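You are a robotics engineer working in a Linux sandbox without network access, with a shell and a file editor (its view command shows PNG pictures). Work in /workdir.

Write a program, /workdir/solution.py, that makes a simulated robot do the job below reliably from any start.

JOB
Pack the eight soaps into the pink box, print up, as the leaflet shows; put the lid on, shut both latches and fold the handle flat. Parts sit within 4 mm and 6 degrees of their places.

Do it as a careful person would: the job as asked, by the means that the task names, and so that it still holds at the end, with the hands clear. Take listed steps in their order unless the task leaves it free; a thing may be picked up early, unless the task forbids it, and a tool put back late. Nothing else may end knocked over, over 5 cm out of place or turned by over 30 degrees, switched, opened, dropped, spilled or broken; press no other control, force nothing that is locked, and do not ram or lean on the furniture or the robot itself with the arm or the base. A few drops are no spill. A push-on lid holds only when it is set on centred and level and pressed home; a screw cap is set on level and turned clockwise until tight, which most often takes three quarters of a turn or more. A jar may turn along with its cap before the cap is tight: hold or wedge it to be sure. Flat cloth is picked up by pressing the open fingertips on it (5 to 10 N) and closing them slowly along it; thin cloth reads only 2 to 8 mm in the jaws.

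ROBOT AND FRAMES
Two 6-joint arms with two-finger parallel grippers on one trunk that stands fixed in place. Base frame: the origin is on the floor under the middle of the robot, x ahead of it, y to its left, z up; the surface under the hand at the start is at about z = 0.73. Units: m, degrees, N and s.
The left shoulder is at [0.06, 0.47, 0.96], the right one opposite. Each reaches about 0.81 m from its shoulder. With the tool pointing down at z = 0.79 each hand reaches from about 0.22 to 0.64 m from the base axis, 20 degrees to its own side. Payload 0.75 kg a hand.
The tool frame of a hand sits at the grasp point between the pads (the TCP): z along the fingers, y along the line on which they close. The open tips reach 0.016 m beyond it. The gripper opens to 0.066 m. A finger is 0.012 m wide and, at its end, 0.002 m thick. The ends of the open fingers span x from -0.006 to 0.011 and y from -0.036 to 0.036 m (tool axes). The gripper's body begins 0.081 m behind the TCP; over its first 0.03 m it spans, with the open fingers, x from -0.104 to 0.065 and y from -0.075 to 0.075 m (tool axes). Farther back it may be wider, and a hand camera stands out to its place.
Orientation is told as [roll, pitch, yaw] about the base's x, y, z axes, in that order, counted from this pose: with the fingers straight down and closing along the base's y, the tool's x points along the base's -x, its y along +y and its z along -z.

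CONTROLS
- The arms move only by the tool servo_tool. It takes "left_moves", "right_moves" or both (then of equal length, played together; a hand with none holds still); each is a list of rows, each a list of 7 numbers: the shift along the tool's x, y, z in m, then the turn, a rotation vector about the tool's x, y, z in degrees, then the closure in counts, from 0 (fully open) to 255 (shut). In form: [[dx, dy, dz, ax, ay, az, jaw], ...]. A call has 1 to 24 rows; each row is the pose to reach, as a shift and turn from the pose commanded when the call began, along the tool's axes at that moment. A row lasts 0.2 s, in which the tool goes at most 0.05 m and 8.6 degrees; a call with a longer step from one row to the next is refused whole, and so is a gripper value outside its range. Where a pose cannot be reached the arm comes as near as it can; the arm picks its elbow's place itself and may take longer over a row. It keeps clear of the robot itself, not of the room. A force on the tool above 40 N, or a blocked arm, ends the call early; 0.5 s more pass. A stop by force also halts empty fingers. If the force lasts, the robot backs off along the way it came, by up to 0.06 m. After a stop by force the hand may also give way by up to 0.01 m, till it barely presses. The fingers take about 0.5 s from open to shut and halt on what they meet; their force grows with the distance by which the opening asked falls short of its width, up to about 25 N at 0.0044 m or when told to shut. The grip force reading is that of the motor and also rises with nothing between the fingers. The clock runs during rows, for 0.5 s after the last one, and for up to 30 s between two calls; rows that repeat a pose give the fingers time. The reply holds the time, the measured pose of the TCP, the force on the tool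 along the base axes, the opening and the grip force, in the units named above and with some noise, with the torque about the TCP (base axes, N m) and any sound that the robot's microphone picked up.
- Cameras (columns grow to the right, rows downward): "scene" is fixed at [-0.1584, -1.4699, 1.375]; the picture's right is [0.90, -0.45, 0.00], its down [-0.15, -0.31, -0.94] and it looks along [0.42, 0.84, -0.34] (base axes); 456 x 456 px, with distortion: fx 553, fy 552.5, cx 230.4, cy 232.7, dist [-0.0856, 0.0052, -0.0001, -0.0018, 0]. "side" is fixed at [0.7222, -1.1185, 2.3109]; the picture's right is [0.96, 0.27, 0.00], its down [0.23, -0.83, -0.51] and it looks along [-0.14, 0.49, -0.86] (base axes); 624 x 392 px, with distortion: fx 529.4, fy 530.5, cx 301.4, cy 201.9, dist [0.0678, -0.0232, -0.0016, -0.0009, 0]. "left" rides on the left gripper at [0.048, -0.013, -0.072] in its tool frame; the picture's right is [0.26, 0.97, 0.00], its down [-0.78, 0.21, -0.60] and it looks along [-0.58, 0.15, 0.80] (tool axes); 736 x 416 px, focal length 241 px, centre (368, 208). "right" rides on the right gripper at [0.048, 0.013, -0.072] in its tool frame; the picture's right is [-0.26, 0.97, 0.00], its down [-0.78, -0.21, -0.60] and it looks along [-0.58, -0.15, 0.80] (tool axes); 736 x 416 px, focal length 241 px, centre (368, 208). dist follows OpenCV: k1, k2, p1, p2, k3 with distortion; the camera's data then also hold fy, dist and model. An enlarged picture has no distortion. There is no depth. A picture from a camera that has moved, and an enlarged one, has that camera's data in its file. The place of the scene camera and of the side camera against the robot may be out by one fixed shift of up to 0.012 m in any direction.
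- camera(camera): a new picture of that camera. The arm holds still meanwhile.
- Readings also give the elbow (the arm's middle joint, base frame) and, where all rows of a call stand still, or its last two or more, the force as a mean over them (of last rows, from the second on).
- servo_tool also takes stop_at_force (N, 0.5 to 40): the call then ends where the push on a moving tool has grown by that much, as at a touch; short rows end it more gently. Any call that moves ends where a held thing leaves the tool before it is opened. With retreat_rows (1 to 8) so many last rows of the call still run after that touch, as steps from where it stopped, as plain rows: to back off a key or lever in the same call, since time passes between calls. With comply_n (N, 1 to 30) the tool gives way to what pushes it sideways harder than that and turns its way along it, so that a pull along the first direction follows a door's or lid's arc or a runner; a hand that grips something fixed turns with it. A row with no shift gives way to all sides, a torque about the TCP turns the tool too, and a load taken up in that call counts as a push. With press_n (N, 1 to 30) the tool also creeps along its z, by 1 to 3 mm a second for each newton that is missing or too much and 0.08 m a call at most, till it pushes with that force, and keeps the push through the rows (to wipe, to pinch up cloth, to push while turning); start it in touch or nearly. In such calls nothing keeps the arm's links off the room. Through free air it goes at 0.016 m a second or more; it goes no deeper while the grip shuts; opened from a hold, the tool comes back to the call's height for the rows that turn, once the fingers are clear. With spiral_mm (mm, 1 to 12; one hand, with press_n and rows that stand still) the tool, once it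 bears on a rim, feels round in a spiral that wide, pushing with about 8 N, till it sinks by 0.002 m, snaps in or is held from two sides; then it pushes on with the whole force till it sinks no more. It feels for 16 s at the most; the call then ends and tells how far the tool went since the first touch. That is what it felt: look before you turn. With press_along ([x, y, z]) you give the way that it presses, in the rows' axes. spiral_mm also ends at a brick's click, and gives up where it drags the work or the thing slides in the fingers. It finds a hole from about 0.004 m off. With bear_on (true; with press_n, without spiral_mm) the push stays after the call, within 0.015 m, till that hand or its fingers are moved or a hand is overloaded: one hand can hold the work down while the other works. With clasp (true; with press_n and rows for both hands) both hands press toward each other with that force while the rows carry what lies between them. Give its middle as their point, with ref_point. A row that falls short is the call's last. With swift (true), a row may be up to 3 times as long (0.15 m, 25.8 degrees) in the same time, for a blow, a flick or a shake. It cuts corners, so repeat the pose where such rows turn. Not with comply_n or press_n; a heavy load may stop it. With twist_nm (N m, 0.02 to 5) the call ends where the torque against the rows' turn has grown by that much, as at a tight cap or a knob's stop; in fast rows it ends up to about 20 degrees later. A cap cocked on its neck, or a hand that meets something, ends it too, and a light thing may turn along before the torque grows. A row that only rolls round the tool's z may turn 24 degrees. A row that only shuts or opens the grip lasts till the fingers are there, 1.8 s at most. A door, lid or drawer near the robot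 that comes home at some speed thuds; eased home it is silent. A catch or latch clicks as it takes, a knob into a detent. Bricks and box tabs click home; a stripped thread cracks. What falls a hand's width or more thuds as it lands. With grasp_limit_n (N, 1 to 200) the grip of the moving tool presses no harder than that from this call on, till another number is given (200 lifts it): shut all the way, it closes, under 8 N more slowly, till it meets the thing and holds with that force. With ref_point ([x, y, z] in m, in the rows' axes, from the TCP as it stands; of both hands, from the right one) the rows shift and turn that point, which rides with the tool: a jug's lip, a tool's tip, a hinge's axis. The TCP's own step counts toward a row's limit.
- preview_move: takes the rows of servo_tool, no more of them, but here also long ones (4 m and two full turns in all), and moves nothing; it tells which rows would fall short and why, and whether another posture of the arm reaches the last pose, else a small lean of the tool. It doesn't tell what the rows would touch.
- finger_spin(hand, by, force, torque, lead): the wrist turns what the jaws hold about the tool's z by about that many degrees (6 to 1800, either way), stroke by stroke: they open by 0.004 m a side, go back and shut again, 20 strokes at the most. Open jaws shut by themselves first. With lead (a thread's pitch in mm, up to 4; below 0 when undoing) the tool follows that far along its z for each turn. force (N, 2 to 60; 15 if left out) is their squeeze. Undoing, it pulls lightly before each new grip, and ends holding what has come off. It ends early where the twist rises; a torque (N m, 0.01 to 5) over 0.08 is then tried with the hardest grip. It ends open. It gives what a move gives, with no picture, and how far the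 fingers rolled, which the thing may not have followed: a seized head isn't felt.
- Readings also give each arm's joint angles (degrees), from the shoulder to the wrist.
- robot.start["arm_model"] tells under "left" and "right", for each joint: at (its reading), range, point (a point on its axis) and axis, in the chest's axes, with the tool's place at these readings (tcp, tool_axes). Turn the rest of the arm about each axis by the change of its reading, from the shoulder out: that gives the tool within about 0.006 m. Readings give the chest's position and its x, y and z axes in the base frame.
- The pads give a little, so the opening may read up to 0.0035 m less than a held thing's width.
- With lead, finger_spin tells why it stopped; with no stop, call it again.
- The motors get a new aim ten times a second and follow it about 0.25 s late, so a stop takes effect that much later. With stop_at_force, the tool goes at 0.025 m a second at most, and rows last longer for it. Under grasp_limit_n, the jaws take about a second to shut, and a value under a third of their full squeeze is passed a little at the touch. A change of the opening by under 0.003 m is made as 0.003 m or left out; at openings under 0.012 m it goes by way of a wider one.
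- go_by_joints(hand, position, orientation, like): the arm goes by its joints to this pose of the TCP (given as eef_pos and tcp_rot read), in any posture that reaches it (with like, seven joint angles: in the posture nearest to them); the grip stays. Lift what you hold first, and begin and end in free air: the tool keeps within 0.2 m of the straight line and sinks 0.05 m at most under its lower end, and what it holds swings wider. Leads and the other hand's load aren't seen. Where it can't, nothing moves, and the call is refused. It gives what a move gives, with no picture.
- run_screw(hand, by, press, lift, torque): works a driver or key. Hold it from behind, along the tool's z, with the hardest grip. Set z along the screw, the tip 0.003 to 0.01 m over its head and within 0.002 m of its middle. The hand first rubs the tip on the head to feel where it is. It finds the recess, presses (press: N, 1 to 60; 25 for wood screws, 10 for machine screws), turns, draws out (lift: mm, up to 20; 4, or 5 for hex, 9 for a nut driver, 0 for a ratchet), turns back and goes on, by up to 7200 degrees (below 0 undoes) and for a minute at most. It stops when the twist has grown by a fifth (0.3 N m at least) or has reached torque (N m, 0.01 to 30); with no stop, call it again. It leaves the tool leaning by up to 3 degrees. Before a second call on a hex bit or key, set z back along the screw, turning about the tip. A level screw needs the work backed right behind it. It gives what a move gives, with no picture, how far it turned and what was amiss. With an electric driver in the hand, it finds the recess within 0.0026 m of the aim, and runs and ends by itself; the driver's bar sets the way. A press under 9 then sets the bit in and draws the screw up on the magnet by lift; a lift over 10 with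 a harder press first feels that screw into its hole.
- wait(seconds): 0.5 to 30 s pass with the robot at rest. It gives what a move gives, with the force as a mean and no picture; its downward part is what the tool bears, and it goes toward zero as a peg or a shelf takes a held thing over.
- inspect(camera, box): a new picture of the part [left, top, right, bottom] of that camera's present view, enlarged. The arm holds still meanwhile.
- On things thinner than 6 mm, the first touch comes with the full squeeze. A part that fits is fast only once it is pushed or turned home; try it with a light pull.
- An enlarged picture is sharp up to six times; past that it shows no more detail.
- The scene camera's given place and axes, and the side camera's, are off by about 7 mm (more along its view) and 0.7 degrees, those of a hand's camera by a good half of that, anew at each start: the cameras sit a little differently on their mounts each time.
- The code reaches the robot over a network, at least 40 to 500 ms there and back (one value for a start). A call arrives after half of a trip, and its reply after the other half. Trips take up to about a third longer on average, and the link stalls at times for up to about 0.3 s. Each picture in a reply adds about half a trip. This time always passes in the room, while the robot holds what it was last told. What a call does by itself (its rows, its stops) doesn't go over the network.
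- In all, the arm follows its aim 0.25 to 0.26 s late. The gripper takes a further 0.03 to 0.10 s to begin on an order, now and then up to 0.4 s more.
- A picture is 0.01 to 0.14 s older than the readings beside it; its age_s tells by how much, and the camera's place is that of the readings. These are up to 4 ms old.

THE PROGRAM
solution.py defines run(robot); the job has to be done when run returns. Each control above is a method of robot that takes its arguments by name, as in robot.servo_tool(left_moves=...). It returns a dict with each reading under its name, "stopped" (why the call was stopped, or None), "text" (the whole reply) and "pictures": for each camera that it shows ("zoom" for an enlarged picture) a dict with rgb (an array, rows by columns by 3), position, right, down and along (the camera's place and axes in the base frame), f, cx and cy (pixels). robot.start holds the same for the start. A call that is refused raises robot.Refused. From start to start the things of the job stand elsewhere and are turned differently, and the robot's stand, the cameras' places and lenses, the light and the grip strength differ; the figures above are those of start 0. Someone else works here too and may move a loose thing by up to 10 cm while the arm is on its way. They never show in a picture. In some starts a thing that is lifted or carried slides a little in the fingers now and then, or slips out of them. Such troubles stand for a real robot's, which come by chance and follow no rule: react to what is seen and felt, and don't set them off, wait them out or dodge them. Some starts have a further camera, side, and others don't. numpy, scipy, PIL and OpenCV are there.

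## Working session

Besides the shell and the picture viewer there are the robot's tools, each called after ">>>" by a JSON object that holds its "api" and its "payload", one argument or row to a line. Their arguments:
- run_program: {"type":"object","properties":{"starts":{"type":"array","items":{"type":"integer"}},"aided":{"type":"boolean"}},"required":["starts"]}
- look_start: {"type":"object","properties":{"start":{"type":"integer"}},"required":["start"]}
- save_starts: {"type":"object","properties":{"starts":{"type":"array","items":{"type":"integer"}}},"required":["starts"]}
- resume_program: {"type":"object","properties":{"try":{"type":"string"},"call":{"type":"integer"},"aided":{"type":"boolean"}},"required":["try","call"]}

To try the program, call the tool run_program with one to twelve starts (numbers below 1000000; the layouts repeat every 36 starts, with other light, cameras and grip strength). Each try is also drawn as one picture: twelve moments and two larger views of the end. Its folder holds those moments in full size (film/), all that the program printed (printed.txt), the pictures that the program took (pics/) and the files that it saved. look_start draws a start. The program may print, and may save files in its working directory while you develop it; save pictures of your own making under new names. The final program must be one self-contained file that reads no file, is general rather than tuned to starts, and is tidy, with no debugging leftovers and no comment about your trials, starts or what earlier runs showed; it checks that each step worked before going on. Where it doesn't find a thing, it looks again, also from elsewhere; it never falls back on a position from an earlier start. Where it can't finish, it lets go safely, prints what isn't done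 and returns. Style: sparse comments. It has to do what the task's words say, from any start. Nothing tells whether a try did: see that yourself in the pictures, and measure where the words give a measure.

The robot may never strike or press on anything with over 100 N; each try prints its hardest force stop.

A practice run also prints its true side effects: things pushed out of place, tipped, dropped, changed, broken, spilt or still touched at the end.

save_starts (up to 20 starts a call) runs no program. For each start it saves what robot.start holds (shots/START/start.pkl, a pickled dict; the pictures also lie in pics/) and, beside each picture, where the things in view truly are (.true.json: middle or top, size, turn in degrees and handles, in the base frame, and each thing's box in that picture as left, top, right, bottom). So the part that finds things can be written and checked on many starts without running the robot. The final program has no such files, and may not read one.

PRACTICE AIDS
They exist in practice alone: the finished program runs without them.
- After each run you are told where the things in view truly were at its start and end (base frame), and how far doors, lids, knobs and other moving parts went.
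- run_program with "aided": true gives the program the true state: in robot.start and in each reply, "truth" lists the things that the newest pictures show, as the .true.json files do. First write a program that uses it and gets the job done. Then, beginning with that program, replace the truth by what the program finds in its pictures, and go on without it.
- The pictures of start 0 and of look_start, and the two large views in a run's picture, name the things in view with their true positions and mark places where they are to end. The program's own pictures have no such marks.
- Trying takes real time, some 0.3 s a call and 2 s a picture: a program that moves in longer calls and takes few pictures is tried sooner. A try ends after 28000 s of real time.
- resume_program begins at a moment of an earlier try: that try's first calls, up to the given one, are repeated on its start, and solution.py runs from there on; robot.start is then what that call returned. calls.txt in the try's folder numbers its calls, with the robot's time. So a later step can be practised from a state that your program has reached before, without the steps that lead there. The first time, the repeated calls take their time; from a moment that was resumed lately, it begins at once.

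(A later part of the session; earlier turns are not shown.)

```bash
cd /workdir && cat dev/src/b_vision.py dev/src/c_world.py; cat dev/dbg.py dev/r1.py
```

```text
# ---------------------------------------------------------------- pictures

PRINT_CELL = 0.001
PRINTS = {kind: cv2.imdecode(np.frombuffer(base64.b64decode(text), np.uint8), 0).astype(np.float32)
          for kind, text in PRINT_PICTURES.items()}
# Glare on the film begins at these multiples of the wrapper's own brightness.
GLARE = {'red': 2.25, 'green': 2.25, 'cream': 1.3}


def blur(image, sigma):
    return cv2.GaussianBlur(image, (0, 0), sigma)


def sample(image, pixels):
    maps = (pixels - 0.5).astype(np.float32).reshape(-1, pixels.shape[-2], 2)
    return cv2.remap(image, maps, None, cv2.INTER_LINEAR).reshape(pixels.shape[:-1] + image.shape[2:])


class View:
    """A hand camera's picture. Poses given to the fitting functions are in this camera's frame."""

    def __init__(self, picture, balance=1.0):
        self.rgb = blur(np.minimum(picture['rgb'] * (balance / np.min(balance)), 255).astype(np.float32), 0.6)
        self.grey = self.rgb.mean(2)
        self.f, self.centre = picture['f'], np.array([picture['cx'], picture['cy']])
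        self.free = np.zeros(self.grey.shape, np.float32)
        self.free[4:-4, 4:-4] = 1

    def project(self, points):
        return points[..., :2] / np.maximum(points[..., 2:], 0.004) * self.f + self.centre

    def hide(self, points, margin=4):
        points = points[points[:, 2] > 0.01]
        if len(points) < 3:
            return
        hull = cv2.convexHull(np.round(self.project(points)).astype(np.int32))
        cv2.fillConvexPoly(self.free, hull, 0)
        cv2.polylines(self.free, [hull], True, 0, 2 * margin)

    def hide_fingers(self, mount, gap):
        for side in (1, -1):
            self.hide(apply(inv(mount), finger_points(gap, (0, 0.057, 0.072, 0.086)) * [1, side, 1]))

    def rectify(self, image, T, shape, cell):
        """The x-y plane of T as a picture with x to the right and y down, and where it is seen."""
        rows, columns = ((np.arange(n) - (n - 1) / 2) * cell for n in shape)
        points = rows[:, None, None] * T[:3, 1] + columns[:, None] * T[:3, 0] + T[:3, 3]
        pixels = self.project(points)
        coarse = 0.4 * cell * self.f / max(T[2, 3], 0.05)
        seen = (sample(self.free, pixels) > 0.99) & (points[..., 2] > 0.02)
        return sample(blur(image, coarse) if coarse > 0.6 else image, pixels), seen.astype(np.float32)


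class Sighting:
    """A thing's pose in the camera frame, with the information on a twist applied before it."""

    def __init__(self, T, information, match, seen):
        self.T, self.information, self.match, self.seen = T, information, match, seen


# ---------------------------------------------------------------- colours

NEUTRAL = 0.4


def ramp(value, low, high):
    return np.clip((value - low) / (high - low), 0, 1)


def redness(rgb):
    return (rgb[..., 0] - rgb[..., 1]) / (rgb[..., 0] + rgb[..., 1] + 10)


def yellowness(rgb):
    return (rgb[..., 1] - rgb[..., 2]) / (rgb[..., 1] + rgb[..., 2] + 10)


def blueness(rgb):
    return (rgb[..., 2] - rgb[..., 0]) / (rgb[..., 2] + rgb[..., 0] + 10)


def pinkness(rgb):
    return np.exp(-((redness(rgb) - 0.15) / 0.095) ** 4)


def washed_out(rgb):
    return ramp(rgb[..., 0], 240, 250)


def colour_map(view, kind):
    red, yellow = redness(view.rgb), yellowness(view.rgb)
    if kind == 'box':
        return pinkness(view.rgb) * ramp(-yellow, -0.08, -0.04)
    level = np.percentile(view.grey[view.free == view.free.max()], 35)
    bright = ramp(view.grey / level, 1.1, 1.4) * ramp(-np.abs(red), -0.09, -0.06)
    # White print and glare count neither for nor against a coloured wrapper.
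    if kind == 'red':
        return np.maximum(ramp(red, 0.08, 0.22), NEUTRAL * bright)
    if kind == 'green':
        return np.maximum(ramp(yellow - red, 0.06, 0.14) * ramp(-red, -0.015, 0.015), NEUTRAL * bright)
    return bright * ramp(yellow, 0.01, 0.045) if kind == 'cream' else bright


def find_blobs(view, camera, kind, half, z, count, margin=0.012, cell=0.005):
    """Likely places (x, y, yaw, score) of a rectangle of this colour at height z, best first."""
    middle = np.array([0.55, -0.22])
    shape = (int(1.6 / cell) | 1, int(0.9 / cell) | 1)
    colour, seen = view.rectify(colour_map(view, kind), inv(camera) @ shift(*middle, z), shape, cell)
    colour = (colour - NEUTRAL) * seen
    n = int((norm(half) + margin) / cell) + 1
    cells = grid(*[np.arange(-n, n + 1) * cell] * 2)[:, ::-1]
    yaws, scores = np.arange(0, 180, 7.5), []
    for yaw in yaws:
        outside = (np.abs(cells @ turn('z', yaw)[:2, :2]) - half).max(1).reshape(2 * n + 1, -1)
        kernel = np.where(outside < 0, 1, -0.5 * (outside < margin)) / (outside < 0).sum()
        scores.append(cv2.filter2D(colour, -1, kernel.astype(np.float32), borderType=cv2.BORDER_CONSTANT))
    best, turns, found = np.max(scores, 0), np.argmax(scores, 0), []
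    while len(found) < count and best.max() > 0.15:
        row, column = np.unravel_index(best.argmax(), shape)
        place = middle + (np.array([column, row]) - (np.array(shape[::-1]) - 1) / 2) * cell
        found.append((*place, yaws[turns[row, column]], best.max()))
        cv2.circle(best, (int(column), int(row)), int(1.8 * half[1] / cell), 0, -1)
    return found


# ---------------------------------------------------------------- soaps, by their print

def print_detail(patch, seen, sigma):
    def mean(image, s):
        return blur(image * seen, s) / (blur(seen, s) + 1e-3)

    detail = mean(patch, sigma) - mean(patch, 3.5 * sigma)
    energy = mean(detail ** 2, 9)
    return detail / np.sqrt(energy + 0.3 * energy[seen > 0].mean() + 1e-3)


def search_print(view, kind, T, reach, turns):
    """The poses near T at which the print fits best, one for each turn, best first."""
    cell = 2 * PRINT_CELL
    model = cv2.resize(PRINTS[kind], None, fx=0.5, fy=0.5, interpolation=cv2.INTER_AREA)
    model = print_detail(model, np.ones_like(model), 0.9)
    n, found = int(reach / cell), []
    for angle in turns:
        turned = T @ turn('z', angle)
        patch, seen = view.rectify(view.grey, turned, np.add(model.shape, 2 * n), cell)
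        if seen.sum() > 0.25 * model.size:
            scores = cv2.matchTemplate(print_detail(patch, seen, 0.9) * seen, model, cv2.TM_CCORR)
            _, score, _, (column, row) = cv2.minMaxLoc(scores)
            found.append((score, turned @ shift((column - n) * cell, (row - n) * cell)))
    return [T for _, T in sorted(found, key=lambda item: -item[0])]


def fit_print(view, kind, T):
    model = PRINTS[kind]
    rows, columns = ((np.arange(n) - (n - 1) / 2) * PRINT_CELL for n in model.shape)
    points = grid(rows, columns, [0.0])[:, [1, 0, 2]]
    finest = max(0.8, 0.7 * norm(T[:3, 3]) / view.f / PRINT_CELL)
    for sigma in (2.5, 2.5, 2, 2, 1.5, 1.5, 1, 1, 0, 0, 0):
        sigma = max(sigma, finest)
        patch, seen = view.rectify(view.grey, T, model.shape, PRINT_CELL)
        if seen.any():
            glare = blur(patch, 1) > GLARE[kind] * np.percentile(patch[seen > 0], 25)
            seen *= blur(glare * seen, 2) < 0.12
        weight = cv2.erode(seen, np.ones((3, 3)), borderValue=0).ravel()
        if weight.mean() < 0.2:
            return None
        wanted, got = print_detail(model, seen, sigma), print_detail(patch, seen, sigma)
        down, right = np.gradient((wanted + got) / 2, PRINT_CELL)
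        ray = points - inv(T)[:3, 3]
        slope = np.c_[right.ravel(), down.ravel()]
        slope = np.c_[slope, -(slope * ray[:, :2]).sum(1) / ray[:, 2]]
        J = np.c_[slope, np.cross(points, slope)]
        error = (wanted - got).ravel()
        robust = weight / (1 + blur((wanted - got) ** 2, 2).ravel() / 0.25)
        information = J.T * robust @ J / (10 * sigma ** 2 * (error ** 2 @ robust / robust.sum() + 0.02))
        normal = J.T * robust @ J + np.diag(spread(0.002, 1.5 if sigma > 1.8 else 4) ** -2)
        T = T @ from_twist(np.linalg.solve(normal, J.T @ (robust * error)))
    wanted, got = wanted.ravel() * weight, got.ravel() * weight
    back = adjoint(inv(T))
    return Sighting(T, back.T @ information @ back, wanted @ got / (norm(wanted) * norm(got)), weight.mean())


def see_soap(view, kind, T, reach=0.012, turns=(-8, -4, 0, 4, 8), tries=2):
    for guess in search_print(view, kind, T, reach, turns)[:tries]:
        sighting = fit_print(view, kind, guess)
        if sighting and 0.4 < sighting.match < 0.85:
            sighting = fit_print(view, kind, sighting.T)
        as_expected = sighting and (np.abs(to_twist(inv(T) @ sighting.T)) < spread(0.003, 4)).all()
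        if sighting and sighting.match > (0.45 if as_expected else 0.6):
            return sighting
    return None


# ---------------------------------------------------------------- fingers, box and lid, by their edges

def edge_pixels(view, T, points, along, outward):
    pixels = view.project(apply(T, points))
    normals = unit(view.project(apply(T, points + 1e-4 * along)) - pixels)[:, ::-1] * [1, -1]
    side = ((view.project(apply(T, points + 1e-4 * outward)) - pixels) * normals).sum(1)
    return pixels, normals * np.sign(side)[:, None]


def find_edges(view, pixels, normals, radius, rate):
    """How far along its normal the edge lies from each pixel, and how clear it is."""
    steps = np.arange(-radius - 2, radius + 2.01, 0.5)
    line = pixels[:, None] + steps[:, None] * normals[:, None]
    tangents = (normals[:, ::-1] * [1, -1])[:, None]
    profile = np.mean([sample(view.rgb, line + k * tangents) for k in (-3, -1.5, 0, 1.5, 3)], 0)
    slope, steps, each = norm(profile[:, 5:-3] - profile[:, 3:-5]), steps[4:-4], np.arange(len(pixels))
    score = rate(profile[:, :-8], profile[:, 8:]) * np.sqrt(slope / (slope.max(1, keepdims=True) + 1e-6))
    k = np.clip((score * np.exp(-0.5 * (steps / radius) ** 2)).argmax(1), 3, len(steps) - 4)
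    clear = score[each, k]
    k = k - 2 + np.argmax([slope[each, k + i] for i in range(-2, 3)], 0)
    a, b, c = (slope[each, k + i] for i in (-1, 0, 1))
    offsets = steps[k] + 0.5 * np.clip(0.5 * (a - c) / np.minimum(a - 2 * b + c, -1e-6), -1, 1)
    return offsets, clear * (sample(view.free, pixels + offsets[:, None] * normals) > 0.99)


def fit_edges(view, T, edges, radii, prior=spread(0.02, 5)):
    """edges(eye) gives the visible points, their directions along and outward, and a rating of colours."""
    moved = np.zeros(6)
    for radius in radii:
        points, along, outward, rate = edges(inv(T)[:3, 3])
        pixels, normals = edge_pixels(view, T, points, along, outward)
        offsets, clear = find_edges(view, pixels, normals, radius, rate)
        shown = (sample(view.free, pixels) > 0.99) & (apply(T, points)[:, 2] > 0.02)
        used = shown & (clear > 0.25)
        if used.sum() < 12:
            return None
        targets, normals = (pixels + offsets[:, None] * normals)[used], normals[used]
        for _ in range(5):
            P = apply(T, points[used])
            error = ((targets - view.project(P)) * normals).sum(1)
            slope = np.c_[normals, -(normals * P[:, :2]).sum(1) / P[:, 2]] * view.f / P[:, 2:]
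            J = np.c_[slope, np.cross(P, slope)]
            weight = 1 / (1 + (error / max(0.5, radius / 4 - 0.3)) ** 2)
            information = J.T * weight @ J
            step = np.linalg.solve(information + np.diag(prior ** -2.0), J.T @ (weight * error) - moved / prior ** 2)
            T, moved = from_twist(step) @ T, moved + step
    return Sighting(T, information, (np.abs(error) < 1).sum() / shown.sum(), shown.mean())


def pink_edge(inner, outer):
    return pinkness(inner) * ramp(np.abs(redness(inner) - redness(outer)), 0, 0.1)


def brighter(a, b):
    return np.log((a.sum(-1) + 10) / (b.sum(-1) + 10))


def finger_edges(gap):
    lines = (((0.00856, 0.0023, 0.01555), (0.01587, 0.01735, -0.02), np.linspace(0.08, 0.7, 10)),
             ((0.0079, -0.0001, 0.01555), (-0.00114, -0.0001, 0.01555), np.linspace(0.3, 0.75, 5)),
             ((-0.00114, -0.0001, 0.01555), (-0.02105, 0.0054, -0.04), np.linspace(0.08, 0.9, 12)))
    points = np.vstack([a + np.outer(parts, np.subtract(b, a)) for a, b, parts in lines])
    along = np.vstack([np.tile(np.subtract(b, a), (len(parts), 1)) for a, b, parts in lines])
    one = (points + [0, gap / 2, 0], along, points - [0, 0.008, -0.015])
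    both = [np.vstack([v, v * [1, -1, 1]]) for v in one]
    return lambda eye: (*both, lambda inner, outer: ramp(brighter(outer, inner), 0, 0.5))


def see_fingers(view, mount, gap):
    edges = finger_edges(gap)
    points, along, outward, _ = edges(None)
    T = inv(mount)
    normals = edge_pixels(view, T, points, along, outward)[1]
    shifts = grid(*[np.arange(-0.013, 0.0131, 0.001)] * 3)
    pixels = view.project(apply(T, points) + shifts[:, None])
    light = np.log(blur(view.grey, 1.5) + 5)
    score = np.clip(sample(light, pixels + 3 * normals) - sample(light, pixels - 3 * normals), -0.2, 0.35)
    return fit_edges(view, pose(shifts[score.sum(1).argmax()]) @ T, edges, (6, 4, 3, 3), spread(0.006, 0.3))


def box_edges(eye):
    def ray_at(points, z):
        return points + (eye - points) * (z - points[:, 2:]) / (eye[2] - points[:, 2:] + 1e-9)

    def facing(points, outward):
        return (unit(eye - points) * outward).sum(1)

    top, opening = outline_points(RIM_OUT, BOX_HEIGHT), outline_points(RIM_IN, BOX_HEIGHT)
    skirt, foot = outline_points(RIM_OUT, BOX_HEIGHT - SKIRT), outline_points(FOOT_OUT, 0.001)
    ends = grid([1, -1], np.linspace(-0.8, 0.8, 6), [1]) * BRACKET
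    bracket = ends, np.sign(ends) * [1, 0, 0]
    parts = ((opening, np.full(len(opening[0]), True)),
             (top, facing(*top) < 0),
             (skirt, (facing(*skirt) > 0.02) & (facing(*skirt) < 0.2) & (np.abs(skirt[0][:, 1]) > 0.065)),
             (foot, (facing(*foot) > 0.2) & (np.abs(foot[0][:, 1]) > 0.065)
              & (outline_distance(ray_at(foot[0], BOX_HEIGHT - SKIRT), RIM_OUT) > 0.004)),
             (bracket, (facing(*bracket) < 0) & (outline_distance(ray_at(ends, BOX_HEIGHT), RIM_OUT) > 0.003)))
    points, outward = (np.vstack([part[i][visible] for part, visible in parts]) for i in (0, 1))
    is_opening = (np.arange(len(points)) < len(opening[0]))[:, None]

    def rate(inner, outer):
        inside = np.maximum(pinkness(outer), washed_out(outer)) * ramp(brighter(outer, inner), 0, 0.2)
        outside = np.maximum(pink_edge(inner, outer), washed_out(inner) * ramp(brighter(inner, outer), 0, 0.25))
        return np.where(is_opening, inside, outside)

    return points, np.cross([0, 0, 1], outward), outward, rate


LID_PROFILE = np.array([[0, 0], [0, 0.0107], [0.0009, 0.0127], [0.002, 0.0135]])


def lid_edges(eye):
    points, outward = outline_points(LID_OUT, 0, 36, corner=8)
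    rays = unit(eye - points)
    near = (rays * outward).sum(1)
    keep = (np.abs(points[:, 1]) > 0.052) & ((near > 0.2) | (rays[:, 2] > 0.25))
    points, outward, near = points[keep], outward[keep], near[keep]
    rings = points - LID_PROFILE[:, None, :1] * outward + LID_PROFILE[:, None, 1:] * [0, 0, 1]
< truncated lines 312-342 >
...)[0] - foot
    shown = ((eye - foot) * np.cross(np.cross([0, 0, 1], outward), rising)).sum(1) > 0
    turning, parts = np.flatnonzero(shown != np.roll(shown, 1)), np.linspace(0.1, 0.8, 15)
    corners = np.repeat(turning, len(parts))
    upright = foot[corners] + np.tile(parts, len(turning))[:, None] * rising[corners], rising[corners], outward[corners]
    foot, outward = outline_points(FOOT_IN + 0.0028, 0.0019, 8, 7, 2)
    near = (unit(eye - foot) * outward).sum(1) > 0.2
    level = foot[near], np.cross([0, 0, 1], outward[near]), outward[near] - [0, 0, 1]
    points, along, outward = (np.vstack(pair) for pair in zip(upright, level))
    x, y, z = np.abs(ray := np.linspace(points, eye, 80)).transpose(2, 0, 1)
    hidden = (((outline_distance(ray, LID_OUT) < 0.004) & (np.abs(z - 0.146) < 0.016))
              | ((np.abs(x - 0.165) < 0.024) & (y < 0.035) & (np.abs(z - 0.126) < 0.031))
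              | ((x < 0.165) & (y < 0.049) & (np.abs(z - 0.128) < 0.012))).any(0)
    return points[~hidden], along[~hidden], outward[~hidden], pink_edge


def latch_lines(eye, lines):
    """Level lines across the latch on the near end; they show only from low down."""
    lines = np.array(lines) * [np.sign(eye[0]), 1, 1]
    points = (lines[:, None] + grid([0], np.linspace(-0.025, 0.025, 8 * (eye[2] < 0.16)), [0])).reshape(-1, 3)
    return points, np.zeros_like(points) + [0, 1, 0], (points - [0, 0, 0.134]) * [0, 0, 1]


def closed_edges(eye):
    """The box with its lid on: lid, walls, the gaps round the bar that carries a latch, and the flap's end."""
    seat = np.array([0, 0, LID_SEAT])
    points, *rest = lid_edges(eye - seat)
    return joined(
        (points + seat, *rest), wall_edges(eye),
        (*latch_lines(eye, [[0.1574, 0, 0.1379], [0.1541, 0, 0.1302]]),
         lambda inner, outer: pinkness(inner) * ramp(brighter(inner, outer), 0, 0.3)),
        (*latch_lines(eye, [[0.1687, 0, 0.1026]]),
         lambda inner, outer: pink_edge(outer, inner) * ramp(-redness(inner), -0.09, -0.05)))


def search_outline(view, T, edges, reach=54):
    """T shifted across the picture to where the edges fit best."""
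    points, along, outward, rate = edges(inv(T)[:3, 3])
    if not len(points):
        return T
    pixels, normals = edge_pixels(view, T, points, along, outward)
    shifts = grid(*[np.arange(-reach, reach + 1, 2)] * 2)
    pixels, across = pixels[:, None] + shifts, 3 * normals[:, None]
    score = rate(sample(view.rgb, pixels - across), sample(view.rgb, pixels + across)) * sample(view.free, pixels)
    return shift(*shifts[score.sum(0).argmax()] * np.median(apply(T, points)[:, 2]) / view.f) @ T


WIDE_SEARCH = (24, 16, 12, 8, 6, 4, 3, 3)


def see_outline(view, T, edges, radii=WIDE_SEARCH[2:], match=0.5):
    sighting = fit_edges(view, T, edges, radii)
    return sighting if sighting and sighting.match > match else None


def follow_outline(view, T, edges):
    """The best fit of an outline near T; long edges alone also fit when it is shifted along them."""
    best = see_outline(view, T, edges, WIDE_SEARCH[4:])
    for along in (0, None, 0.016, -0.016):
        if best and best.match > 0.93:
            break
        start = search_outline(view, T, edges) if along is None else (best.T if best and along else T) @ shift(along)
        best = see_outline(view, start, edges, match=best.match + 0.02 if best else 0.5) or best
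    for along in (0, 0.04, -0.04, 0.08, -0.08, 0):
        if best and best.match < 0.87:
            best = see_outline(view, best.T @ shift(along), edges, WIDE_SEARCH, best.match + 0.04) or best
    return best


def see_held_lid(view, T, level):
    """Fits the lid near T, and hanging level wherever its plate shows: it may have slid or swung in the fingers."""
    plate = points, along, outward, rate = plate_edges()
    across = 3 * edge_pixels(view, level, points, along, outward)[1]
    shifts = grid(*[np.arange(-0.024, 0.0241, 0.001)] * 2, [0])
    pixels = view.project(apply(level, points + shifts[:, None]))
    score = rate(sample(view.rgb, pixels - across), sample(view.rgb, pixels + across)) * sample(view.free, pixels)
    found = level @ pose(shifts[score.sum(1).argmax()])
    fits = [see_outline(view, start, lambda eye: joined(lid_edges(eye), plate), WIDE_SEARCH[first:])
            for start, first in ((T, 5), (T, 3), (found, 3), (found, 1), (found, 0))]
    return max(filter(None, fits), key=lambda fit: fit.match - 0.02 * fits.index(fit), default=None)


# ---------------------------------------------------------------- where things and hands truly are

# An arm's errors: joint offsets, sag under gravity, the tool's and the shoulder's seat, and a
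# part that wanders with the posture.
ERROR_SPREAD = np.r_[1.5, 2, 2, 3, 3, 3.5, 0.15, 0.3, 1.5, 1.5,
                     spread(0.003, 1), spread(0.004, 0.4), spread(0.0007, 0.15)]
ERRORS = len(ERROR_SPREAD)


def true_tool(hand, q, error, load):
    bent = q + error[..., :6]
    bent[..., 1:5] += error[..., 6:10] * (gravity_torques(hand, q, load) + [10, -4, 0, 0])
    seat = pose(SHOULDER[hand]) @ from_twist(error[..., 16:22]) @ pose(-SHOULDER[hand])
    return seat @ forward(hand, bent) @ from_twist(error[..., 10:16] + error[..., 22:])


class Thing:
    def __init__(self, kind, slots):
        self.kind, self.name, self.slots = kind, NAMES[kind], slots
        self.z = self.table_z = TABLE + (SOAP[kind][2] if kind in SOAP else 0)
        self.lean = self.slot = None
        self.found = self.known = self.packed = False


class Estimate:
    """A Kalman filter over both arms' errors and the place (x, y, yaw) of each thing."""

    def __init__(self):
        self.x, self.P = np.zeros(2 * ERRORS), np.diag(np.tile(ERROR_SPREAD, 2) ** 2)
        self.slots = {hand: np.arange(ERRORS) + i * ERRORS for i, hand in enumerate(HANDS)}
        self.last_joints = {hand: np.zeros(6) for hand in HANDS}

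    def new_thing(self, kind):
        self.x, self.P = np.pad(self.x, (0, 3)), np.pad(self.P, (0, 3))
        return Thing(kind, np.arange(len(self.x) - 3, len(self.x)))

    def put(self, thing, T, z=None, doubt=(0.1, 0.1, 30)):
        self.x[thing.slots] = T[0, 3], T[1, 3], yaw_of(T)
        self.P[thing.slots] = self.P[:, thing.slots] = 0
        self.loosen(thing, doubt)
        thing.z, thing.lean = z or thing.z, None

    def loosen(self, thing, doubt):
        self.P[thing.slots, thing.slots] += np.square(doubt)

    def pose(self, thing):
        level = flat(*self.x[thing.slots], thing.z)
        return level if thing.lean is None else level @ thing.lean

    def tool(self, hand, q, load):
        return true_tool(hand, q, self.x[self.slots[hand]], load)

    def joints(self, hand, T, load):
        """The joint readings at which the tool truly is at T."""
        aim = T
        for _ in range(4):
            q = joints(hand, aim)
            q[..., 2] = np.maximum(q[..., 2], 1)
            aim = forward(hand, q) @ inv(self.tool(hand, q, load)) @ T
        return joints(hand, aim)

    def follow(self, hand, q):
        kept = np.exp(-norm((q - self.last_joints[hand]) / [40, 40, 40, 80, 80, 120]))
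        slots = self.slots[hand][-6:]
        self.x[slots] *= kept
        self.P[slots] *= kept
        self.P[:, slots] *= kept
        self.P[slots, slots] += (1 - kept ** 2) * ERROR_SPREAD[-6:] ** 2
        self.last_joints[hand] = q

    def doubt_arm(self, hand, doubt):
        slots = self.slots[hand][-6:]
        self.P[slots, slots] += doubt ** 2

    def update(self, thing, view, sighting, limit=35):
        """Takes in a sighting; False if it doesn't fit the thing lying level where it was."""
        slots = np.r_[self.slots[view.hand], thing.slots]
        carry = adjoint(sighting.T)
        noise = (np.linalg.inv(sighting.information + np.diag(spread(0.1, 30) ** -2))
                 + carry * spread(0.0004, 0.4 if thing.kind in SOAP else 0.1) ** 2 @ carry.T)
        x, step = self.x, 1e-5
        for _ in range(4):
            trial = x[slots] + step * np.eye(len(slots) + 1)[:, 1:]
            camera = true_tool(view.hand, view.q, trial[:, :ERRORS], view.load) @ view.mount
            miss = to_twist(sighting.T @ inv(flat(*trial[:, ERRORS:].T, thing.z)) @ camera)
            H = (miss[0] - miss[1:]).T / step
            news = miss[0] + H @ (x - self.x)[slots]
            shared = self.P[:, slots] @ H.T
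            trust = np.linalg.inv(H @ shared[slots] + noise)
            x = self.x + shared @ trust @ news
        self.surprise = news @ trust @ news  # DEBUG
        if news @ trust @ news > limit:
            return False
        self.x, self.P = x, self.P - shared @ trust @ shared.T
        self.P = (self.P + self.P.T) / 2
        return True


import pickle, time, traceback
np.set_printoptions(suppress=True, precision=4, linewidth=170)
LOG = []
import builtins
_f = open('log.txt', 'w'); EVENTS = []
def print(*a, **k):
    builtins.print(*a, **k, file=_f); _f.flush(); s = ' '.join(map(str, a))
    if s.startswith(('Setback', 'Not done', 'The box is', 'Traceback', 'regrip')) or '] !' in s or 'Error' in s: EVENTS.append(f'[{SPY[0].n}]' + s.strip()[-600 if 'Error' in s else 0:].replace('Setback: ', '').replace('the ', ''))
SPY = []
class Spy:
    def __init__(s, r): s.r, s.start, s.Refused, s.n, s.truth = r, r.start, r.Refused, 0, {}
    def __getattr__(s, k):
        def f(**kw):
            rep = getattr(s.r, k)(**kw); s.n += 1
            for l in rep['text'].split('\n'):
                if any(w in l.lower() for w in ('reach', 'sound', 'hear', 'stopped', 'click', 'thud', 'slip', 'left the')): print(f'   [{s.n}] !', l[:200])
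            if rep.get('truth') and k == 'camera': s.truth = rep['truth']
            return rep
        return f
def report(job):
    for t in job.things + [job.leaflet]: print('  ', t.kind, t.known, job.estimate.x[t.slots].round(3), end=';')
    print()
_obs = Scene.observe
def observe(self, arm):
    v = _obs(self, arm)
    LOG.append(dict(n=arm.robot.n, hand=arm.hand, q=v.q, load=v.load, gap=arm.gap, mount=v.mount, balance=arm.balance, grasp=v.grasp, cam=self.camera(v), truth=arm.robot.truth,
                    poses=[(t.kind, self.pose(t), t.known) for t in self.things], seen=[(self.things.index(t), s.T, s.information, s.match, s.seen) for t, s in v.sightings.items()]))
    print(f'   [{arm.robot.n}] {arm.hand[0]} sees', ' '.join(f'{t.kind[0]}{s.match:.2f}' for t, s in v.sightings.items()), 'lost:' + ''.join(t.kind[0] for t in self.things if t.found and not t.known) if any(t.found and not t.known for t in self.things) else '',
          '' if not arm.held else 'NOT IN HAND' if v.grasp is None else f'tip in {arm.held.kind} {((inv(v.grasp) @ TIP)[:3, 3] * 1000).round(1)} {Rotation.from_matrix((inv(v.grasp) @ inv(DOWN))[:3, :3]).as_euler("xyz", degrees=True).round(1)}')
    return v
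Scene.observe = observe
GO = []
_go = Arm.go
def go(self, way, step=0.02, learn=True, dwell=False):
    q0, c0 = self.q, self.command
    _go(self, way, step, learn, dwell)
    GO.append(dict(n=self.robot.n, hand=self.hand, q0=q0, c0=c0, way=np.array(way), command=self.command, q=self.q, load=self.load, learn=learn, step=step, force=self.force))
Arm.go = go
def guarded(f):
    def run(robot):
        SPY.append(Spy(robot))
        try: f(SPY[0])
        except Exception: print(traceback.format_exc()[-900:])
        builtins.print('; '.join(EVENTS)[-1100:], 'wall', round(time.time() - T0))
        pickle.dump(LOG, open('log.pkl', 'wb')); pickle.dump(GO, open('go.pkl', 'wb'))
    return run
def true_off(job, index):
    tr = job.arms['right'].robot.truth
    if not tr: return None
    tr = tr if isinstance(tr, list) else tr.get('things', tr)
    mid = lambda t: np.array(t['centre'])
    yaw = lambda t: t['yaw']
    try:
        b = [t for t in tr if t['name'] == 'storage box'][0]
        B = flat(*mid(b)[:2], yaw(b)); B = B @ turn('z', 180 * ((inv(B) @ job.pose(job.box))[0, 0] < 0))
        S = B @ slot_pose(index); c = (S @ up(-SOAP[SLOTS[index][0]][2] / 2))[:3, 3]
        s = min((t for t in tr if t['name'] == 'soap pack'), key=lambda t: norm(mid(t) - c))
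        return (S[:3, :3].T @ (mid(s) - c) * 1000).round(1), round(wrap(yaw(s) - yaw_of(S), 180), 1)
    except Exception as e: return repr(e)
def resumed(robot, path=None):
    st = dict(robot.wait(seconds=0.5))
    if path:
        import sys, types
        class U(pickle.Unpickler):
            def find_class(s, m, n): return globals()[n] if n in ('Job', 'Arm', 'Thing', 'Estimate', 'Scene') else super().find_class(m, n)
        job = Job.__new__(Job); job.__dict__ = U(open(path, 'rb')).load()
        job.pose = job.estimate.pose; job.robot = robot
        for t in job.things + [job.leaflet]: t.name = NAMES[t.kind]; t.__dict__.setdefault('lean', None)
        for k, v in dict(box_in_sight=False, surveyed=True, open_ends=[-90, 90], folded=False, seated=False, latched=False, off_centre=[], tries=[0] * 8).items(): job.__dict__.setdefault(k, v)
        for a in job.arms.values(): a.robot = robot; a.clicked = False; a.read(st); a.__dict__.setdefault('learnt_at', a.q)
        return job
    st['pictures'] = {h: robot.camera(camera=h)['pictures'][h] for h in HANDS}
    robot.start = st
    return Job(robot)
def save(job, name='state.pkl'):
    import sys, types
    m = sys.modules.setdefault(Job.__module__, types.ModuleType(Job.__module__))
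    for c in (Job, Arm, Thing, Estimate): setattr(m, c.__name__, c)
    rs = [a.robot for a in job.arms.values()]
    for a in job.arms.values(): a.robot = None
    pickle.dump({k: v for k, v in job.__dict__.items() if k not in ('pose', 'robot', 'filled')}, open(name, 'wb'))
    for a, r in zip(job.arms.values(), rs): a.robot = r
def zoom(job, arm, point, k=4):
    v = arm.picture() if False else None
    cam = arm.tool @ arm.mount; P = apply(inv(cam), [point])[0]; u = P[:2] / P[2] * 241.3 + [368, 208]
    w, h = 368 / k, 208 / k; u = np.clip(u, [w, h], [736 - w, 416 - h])
    p = arm.robot.inspect(camera=arm.hand, box=[int(x) for x in (u[0] - w, u[1] - h, u[0] + w, u[1] + h)])['pictures']['zoom']
    LOG.append(dict(n=arm.robot.n, hand=arm.hand, cam=cam, zoom=(p['f'], p['cx'], p['cy']), poses=[(t.kind, job.pose(t), t.known) for t in job.things], q=arm.q, zaxes=camera_place(p), given=forward(arm.hand, arm.q) @ arm.given_mount))
    print('zoom', arm.robot.n)
def angles(arm):
    tr = arm.robot.truth; tr = tr if isinstance(tr, list) else tr.get('things', [])
    return [(t['name'].split()[-2][0] + t['name'].split()[-1][0], t['now']) for t in tr if 'now' in t] + [t['centre'][:2] + [t['yaw']] for t in tr if t['name'] == 'storage box']
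def checkpoint(job):
    n = job.robot.n; save(job, f's{n}.pkl'); print('-- checkpoint', n, 'cpu', round(time.process_time()), 'wall', round(time.time() - T0))
T0 = time.time()
def true_lid(arm):
    tr = {t['name']: t for t in arm.robot.truth or []}
    return [(tr[k]['centre'], tr[k]['yaw'], tr[k].get('tilt')) for k in ('soap box lid', 'storage box') if k in tr]
@guarded
def run(robot):
    Job(robot).work()
```

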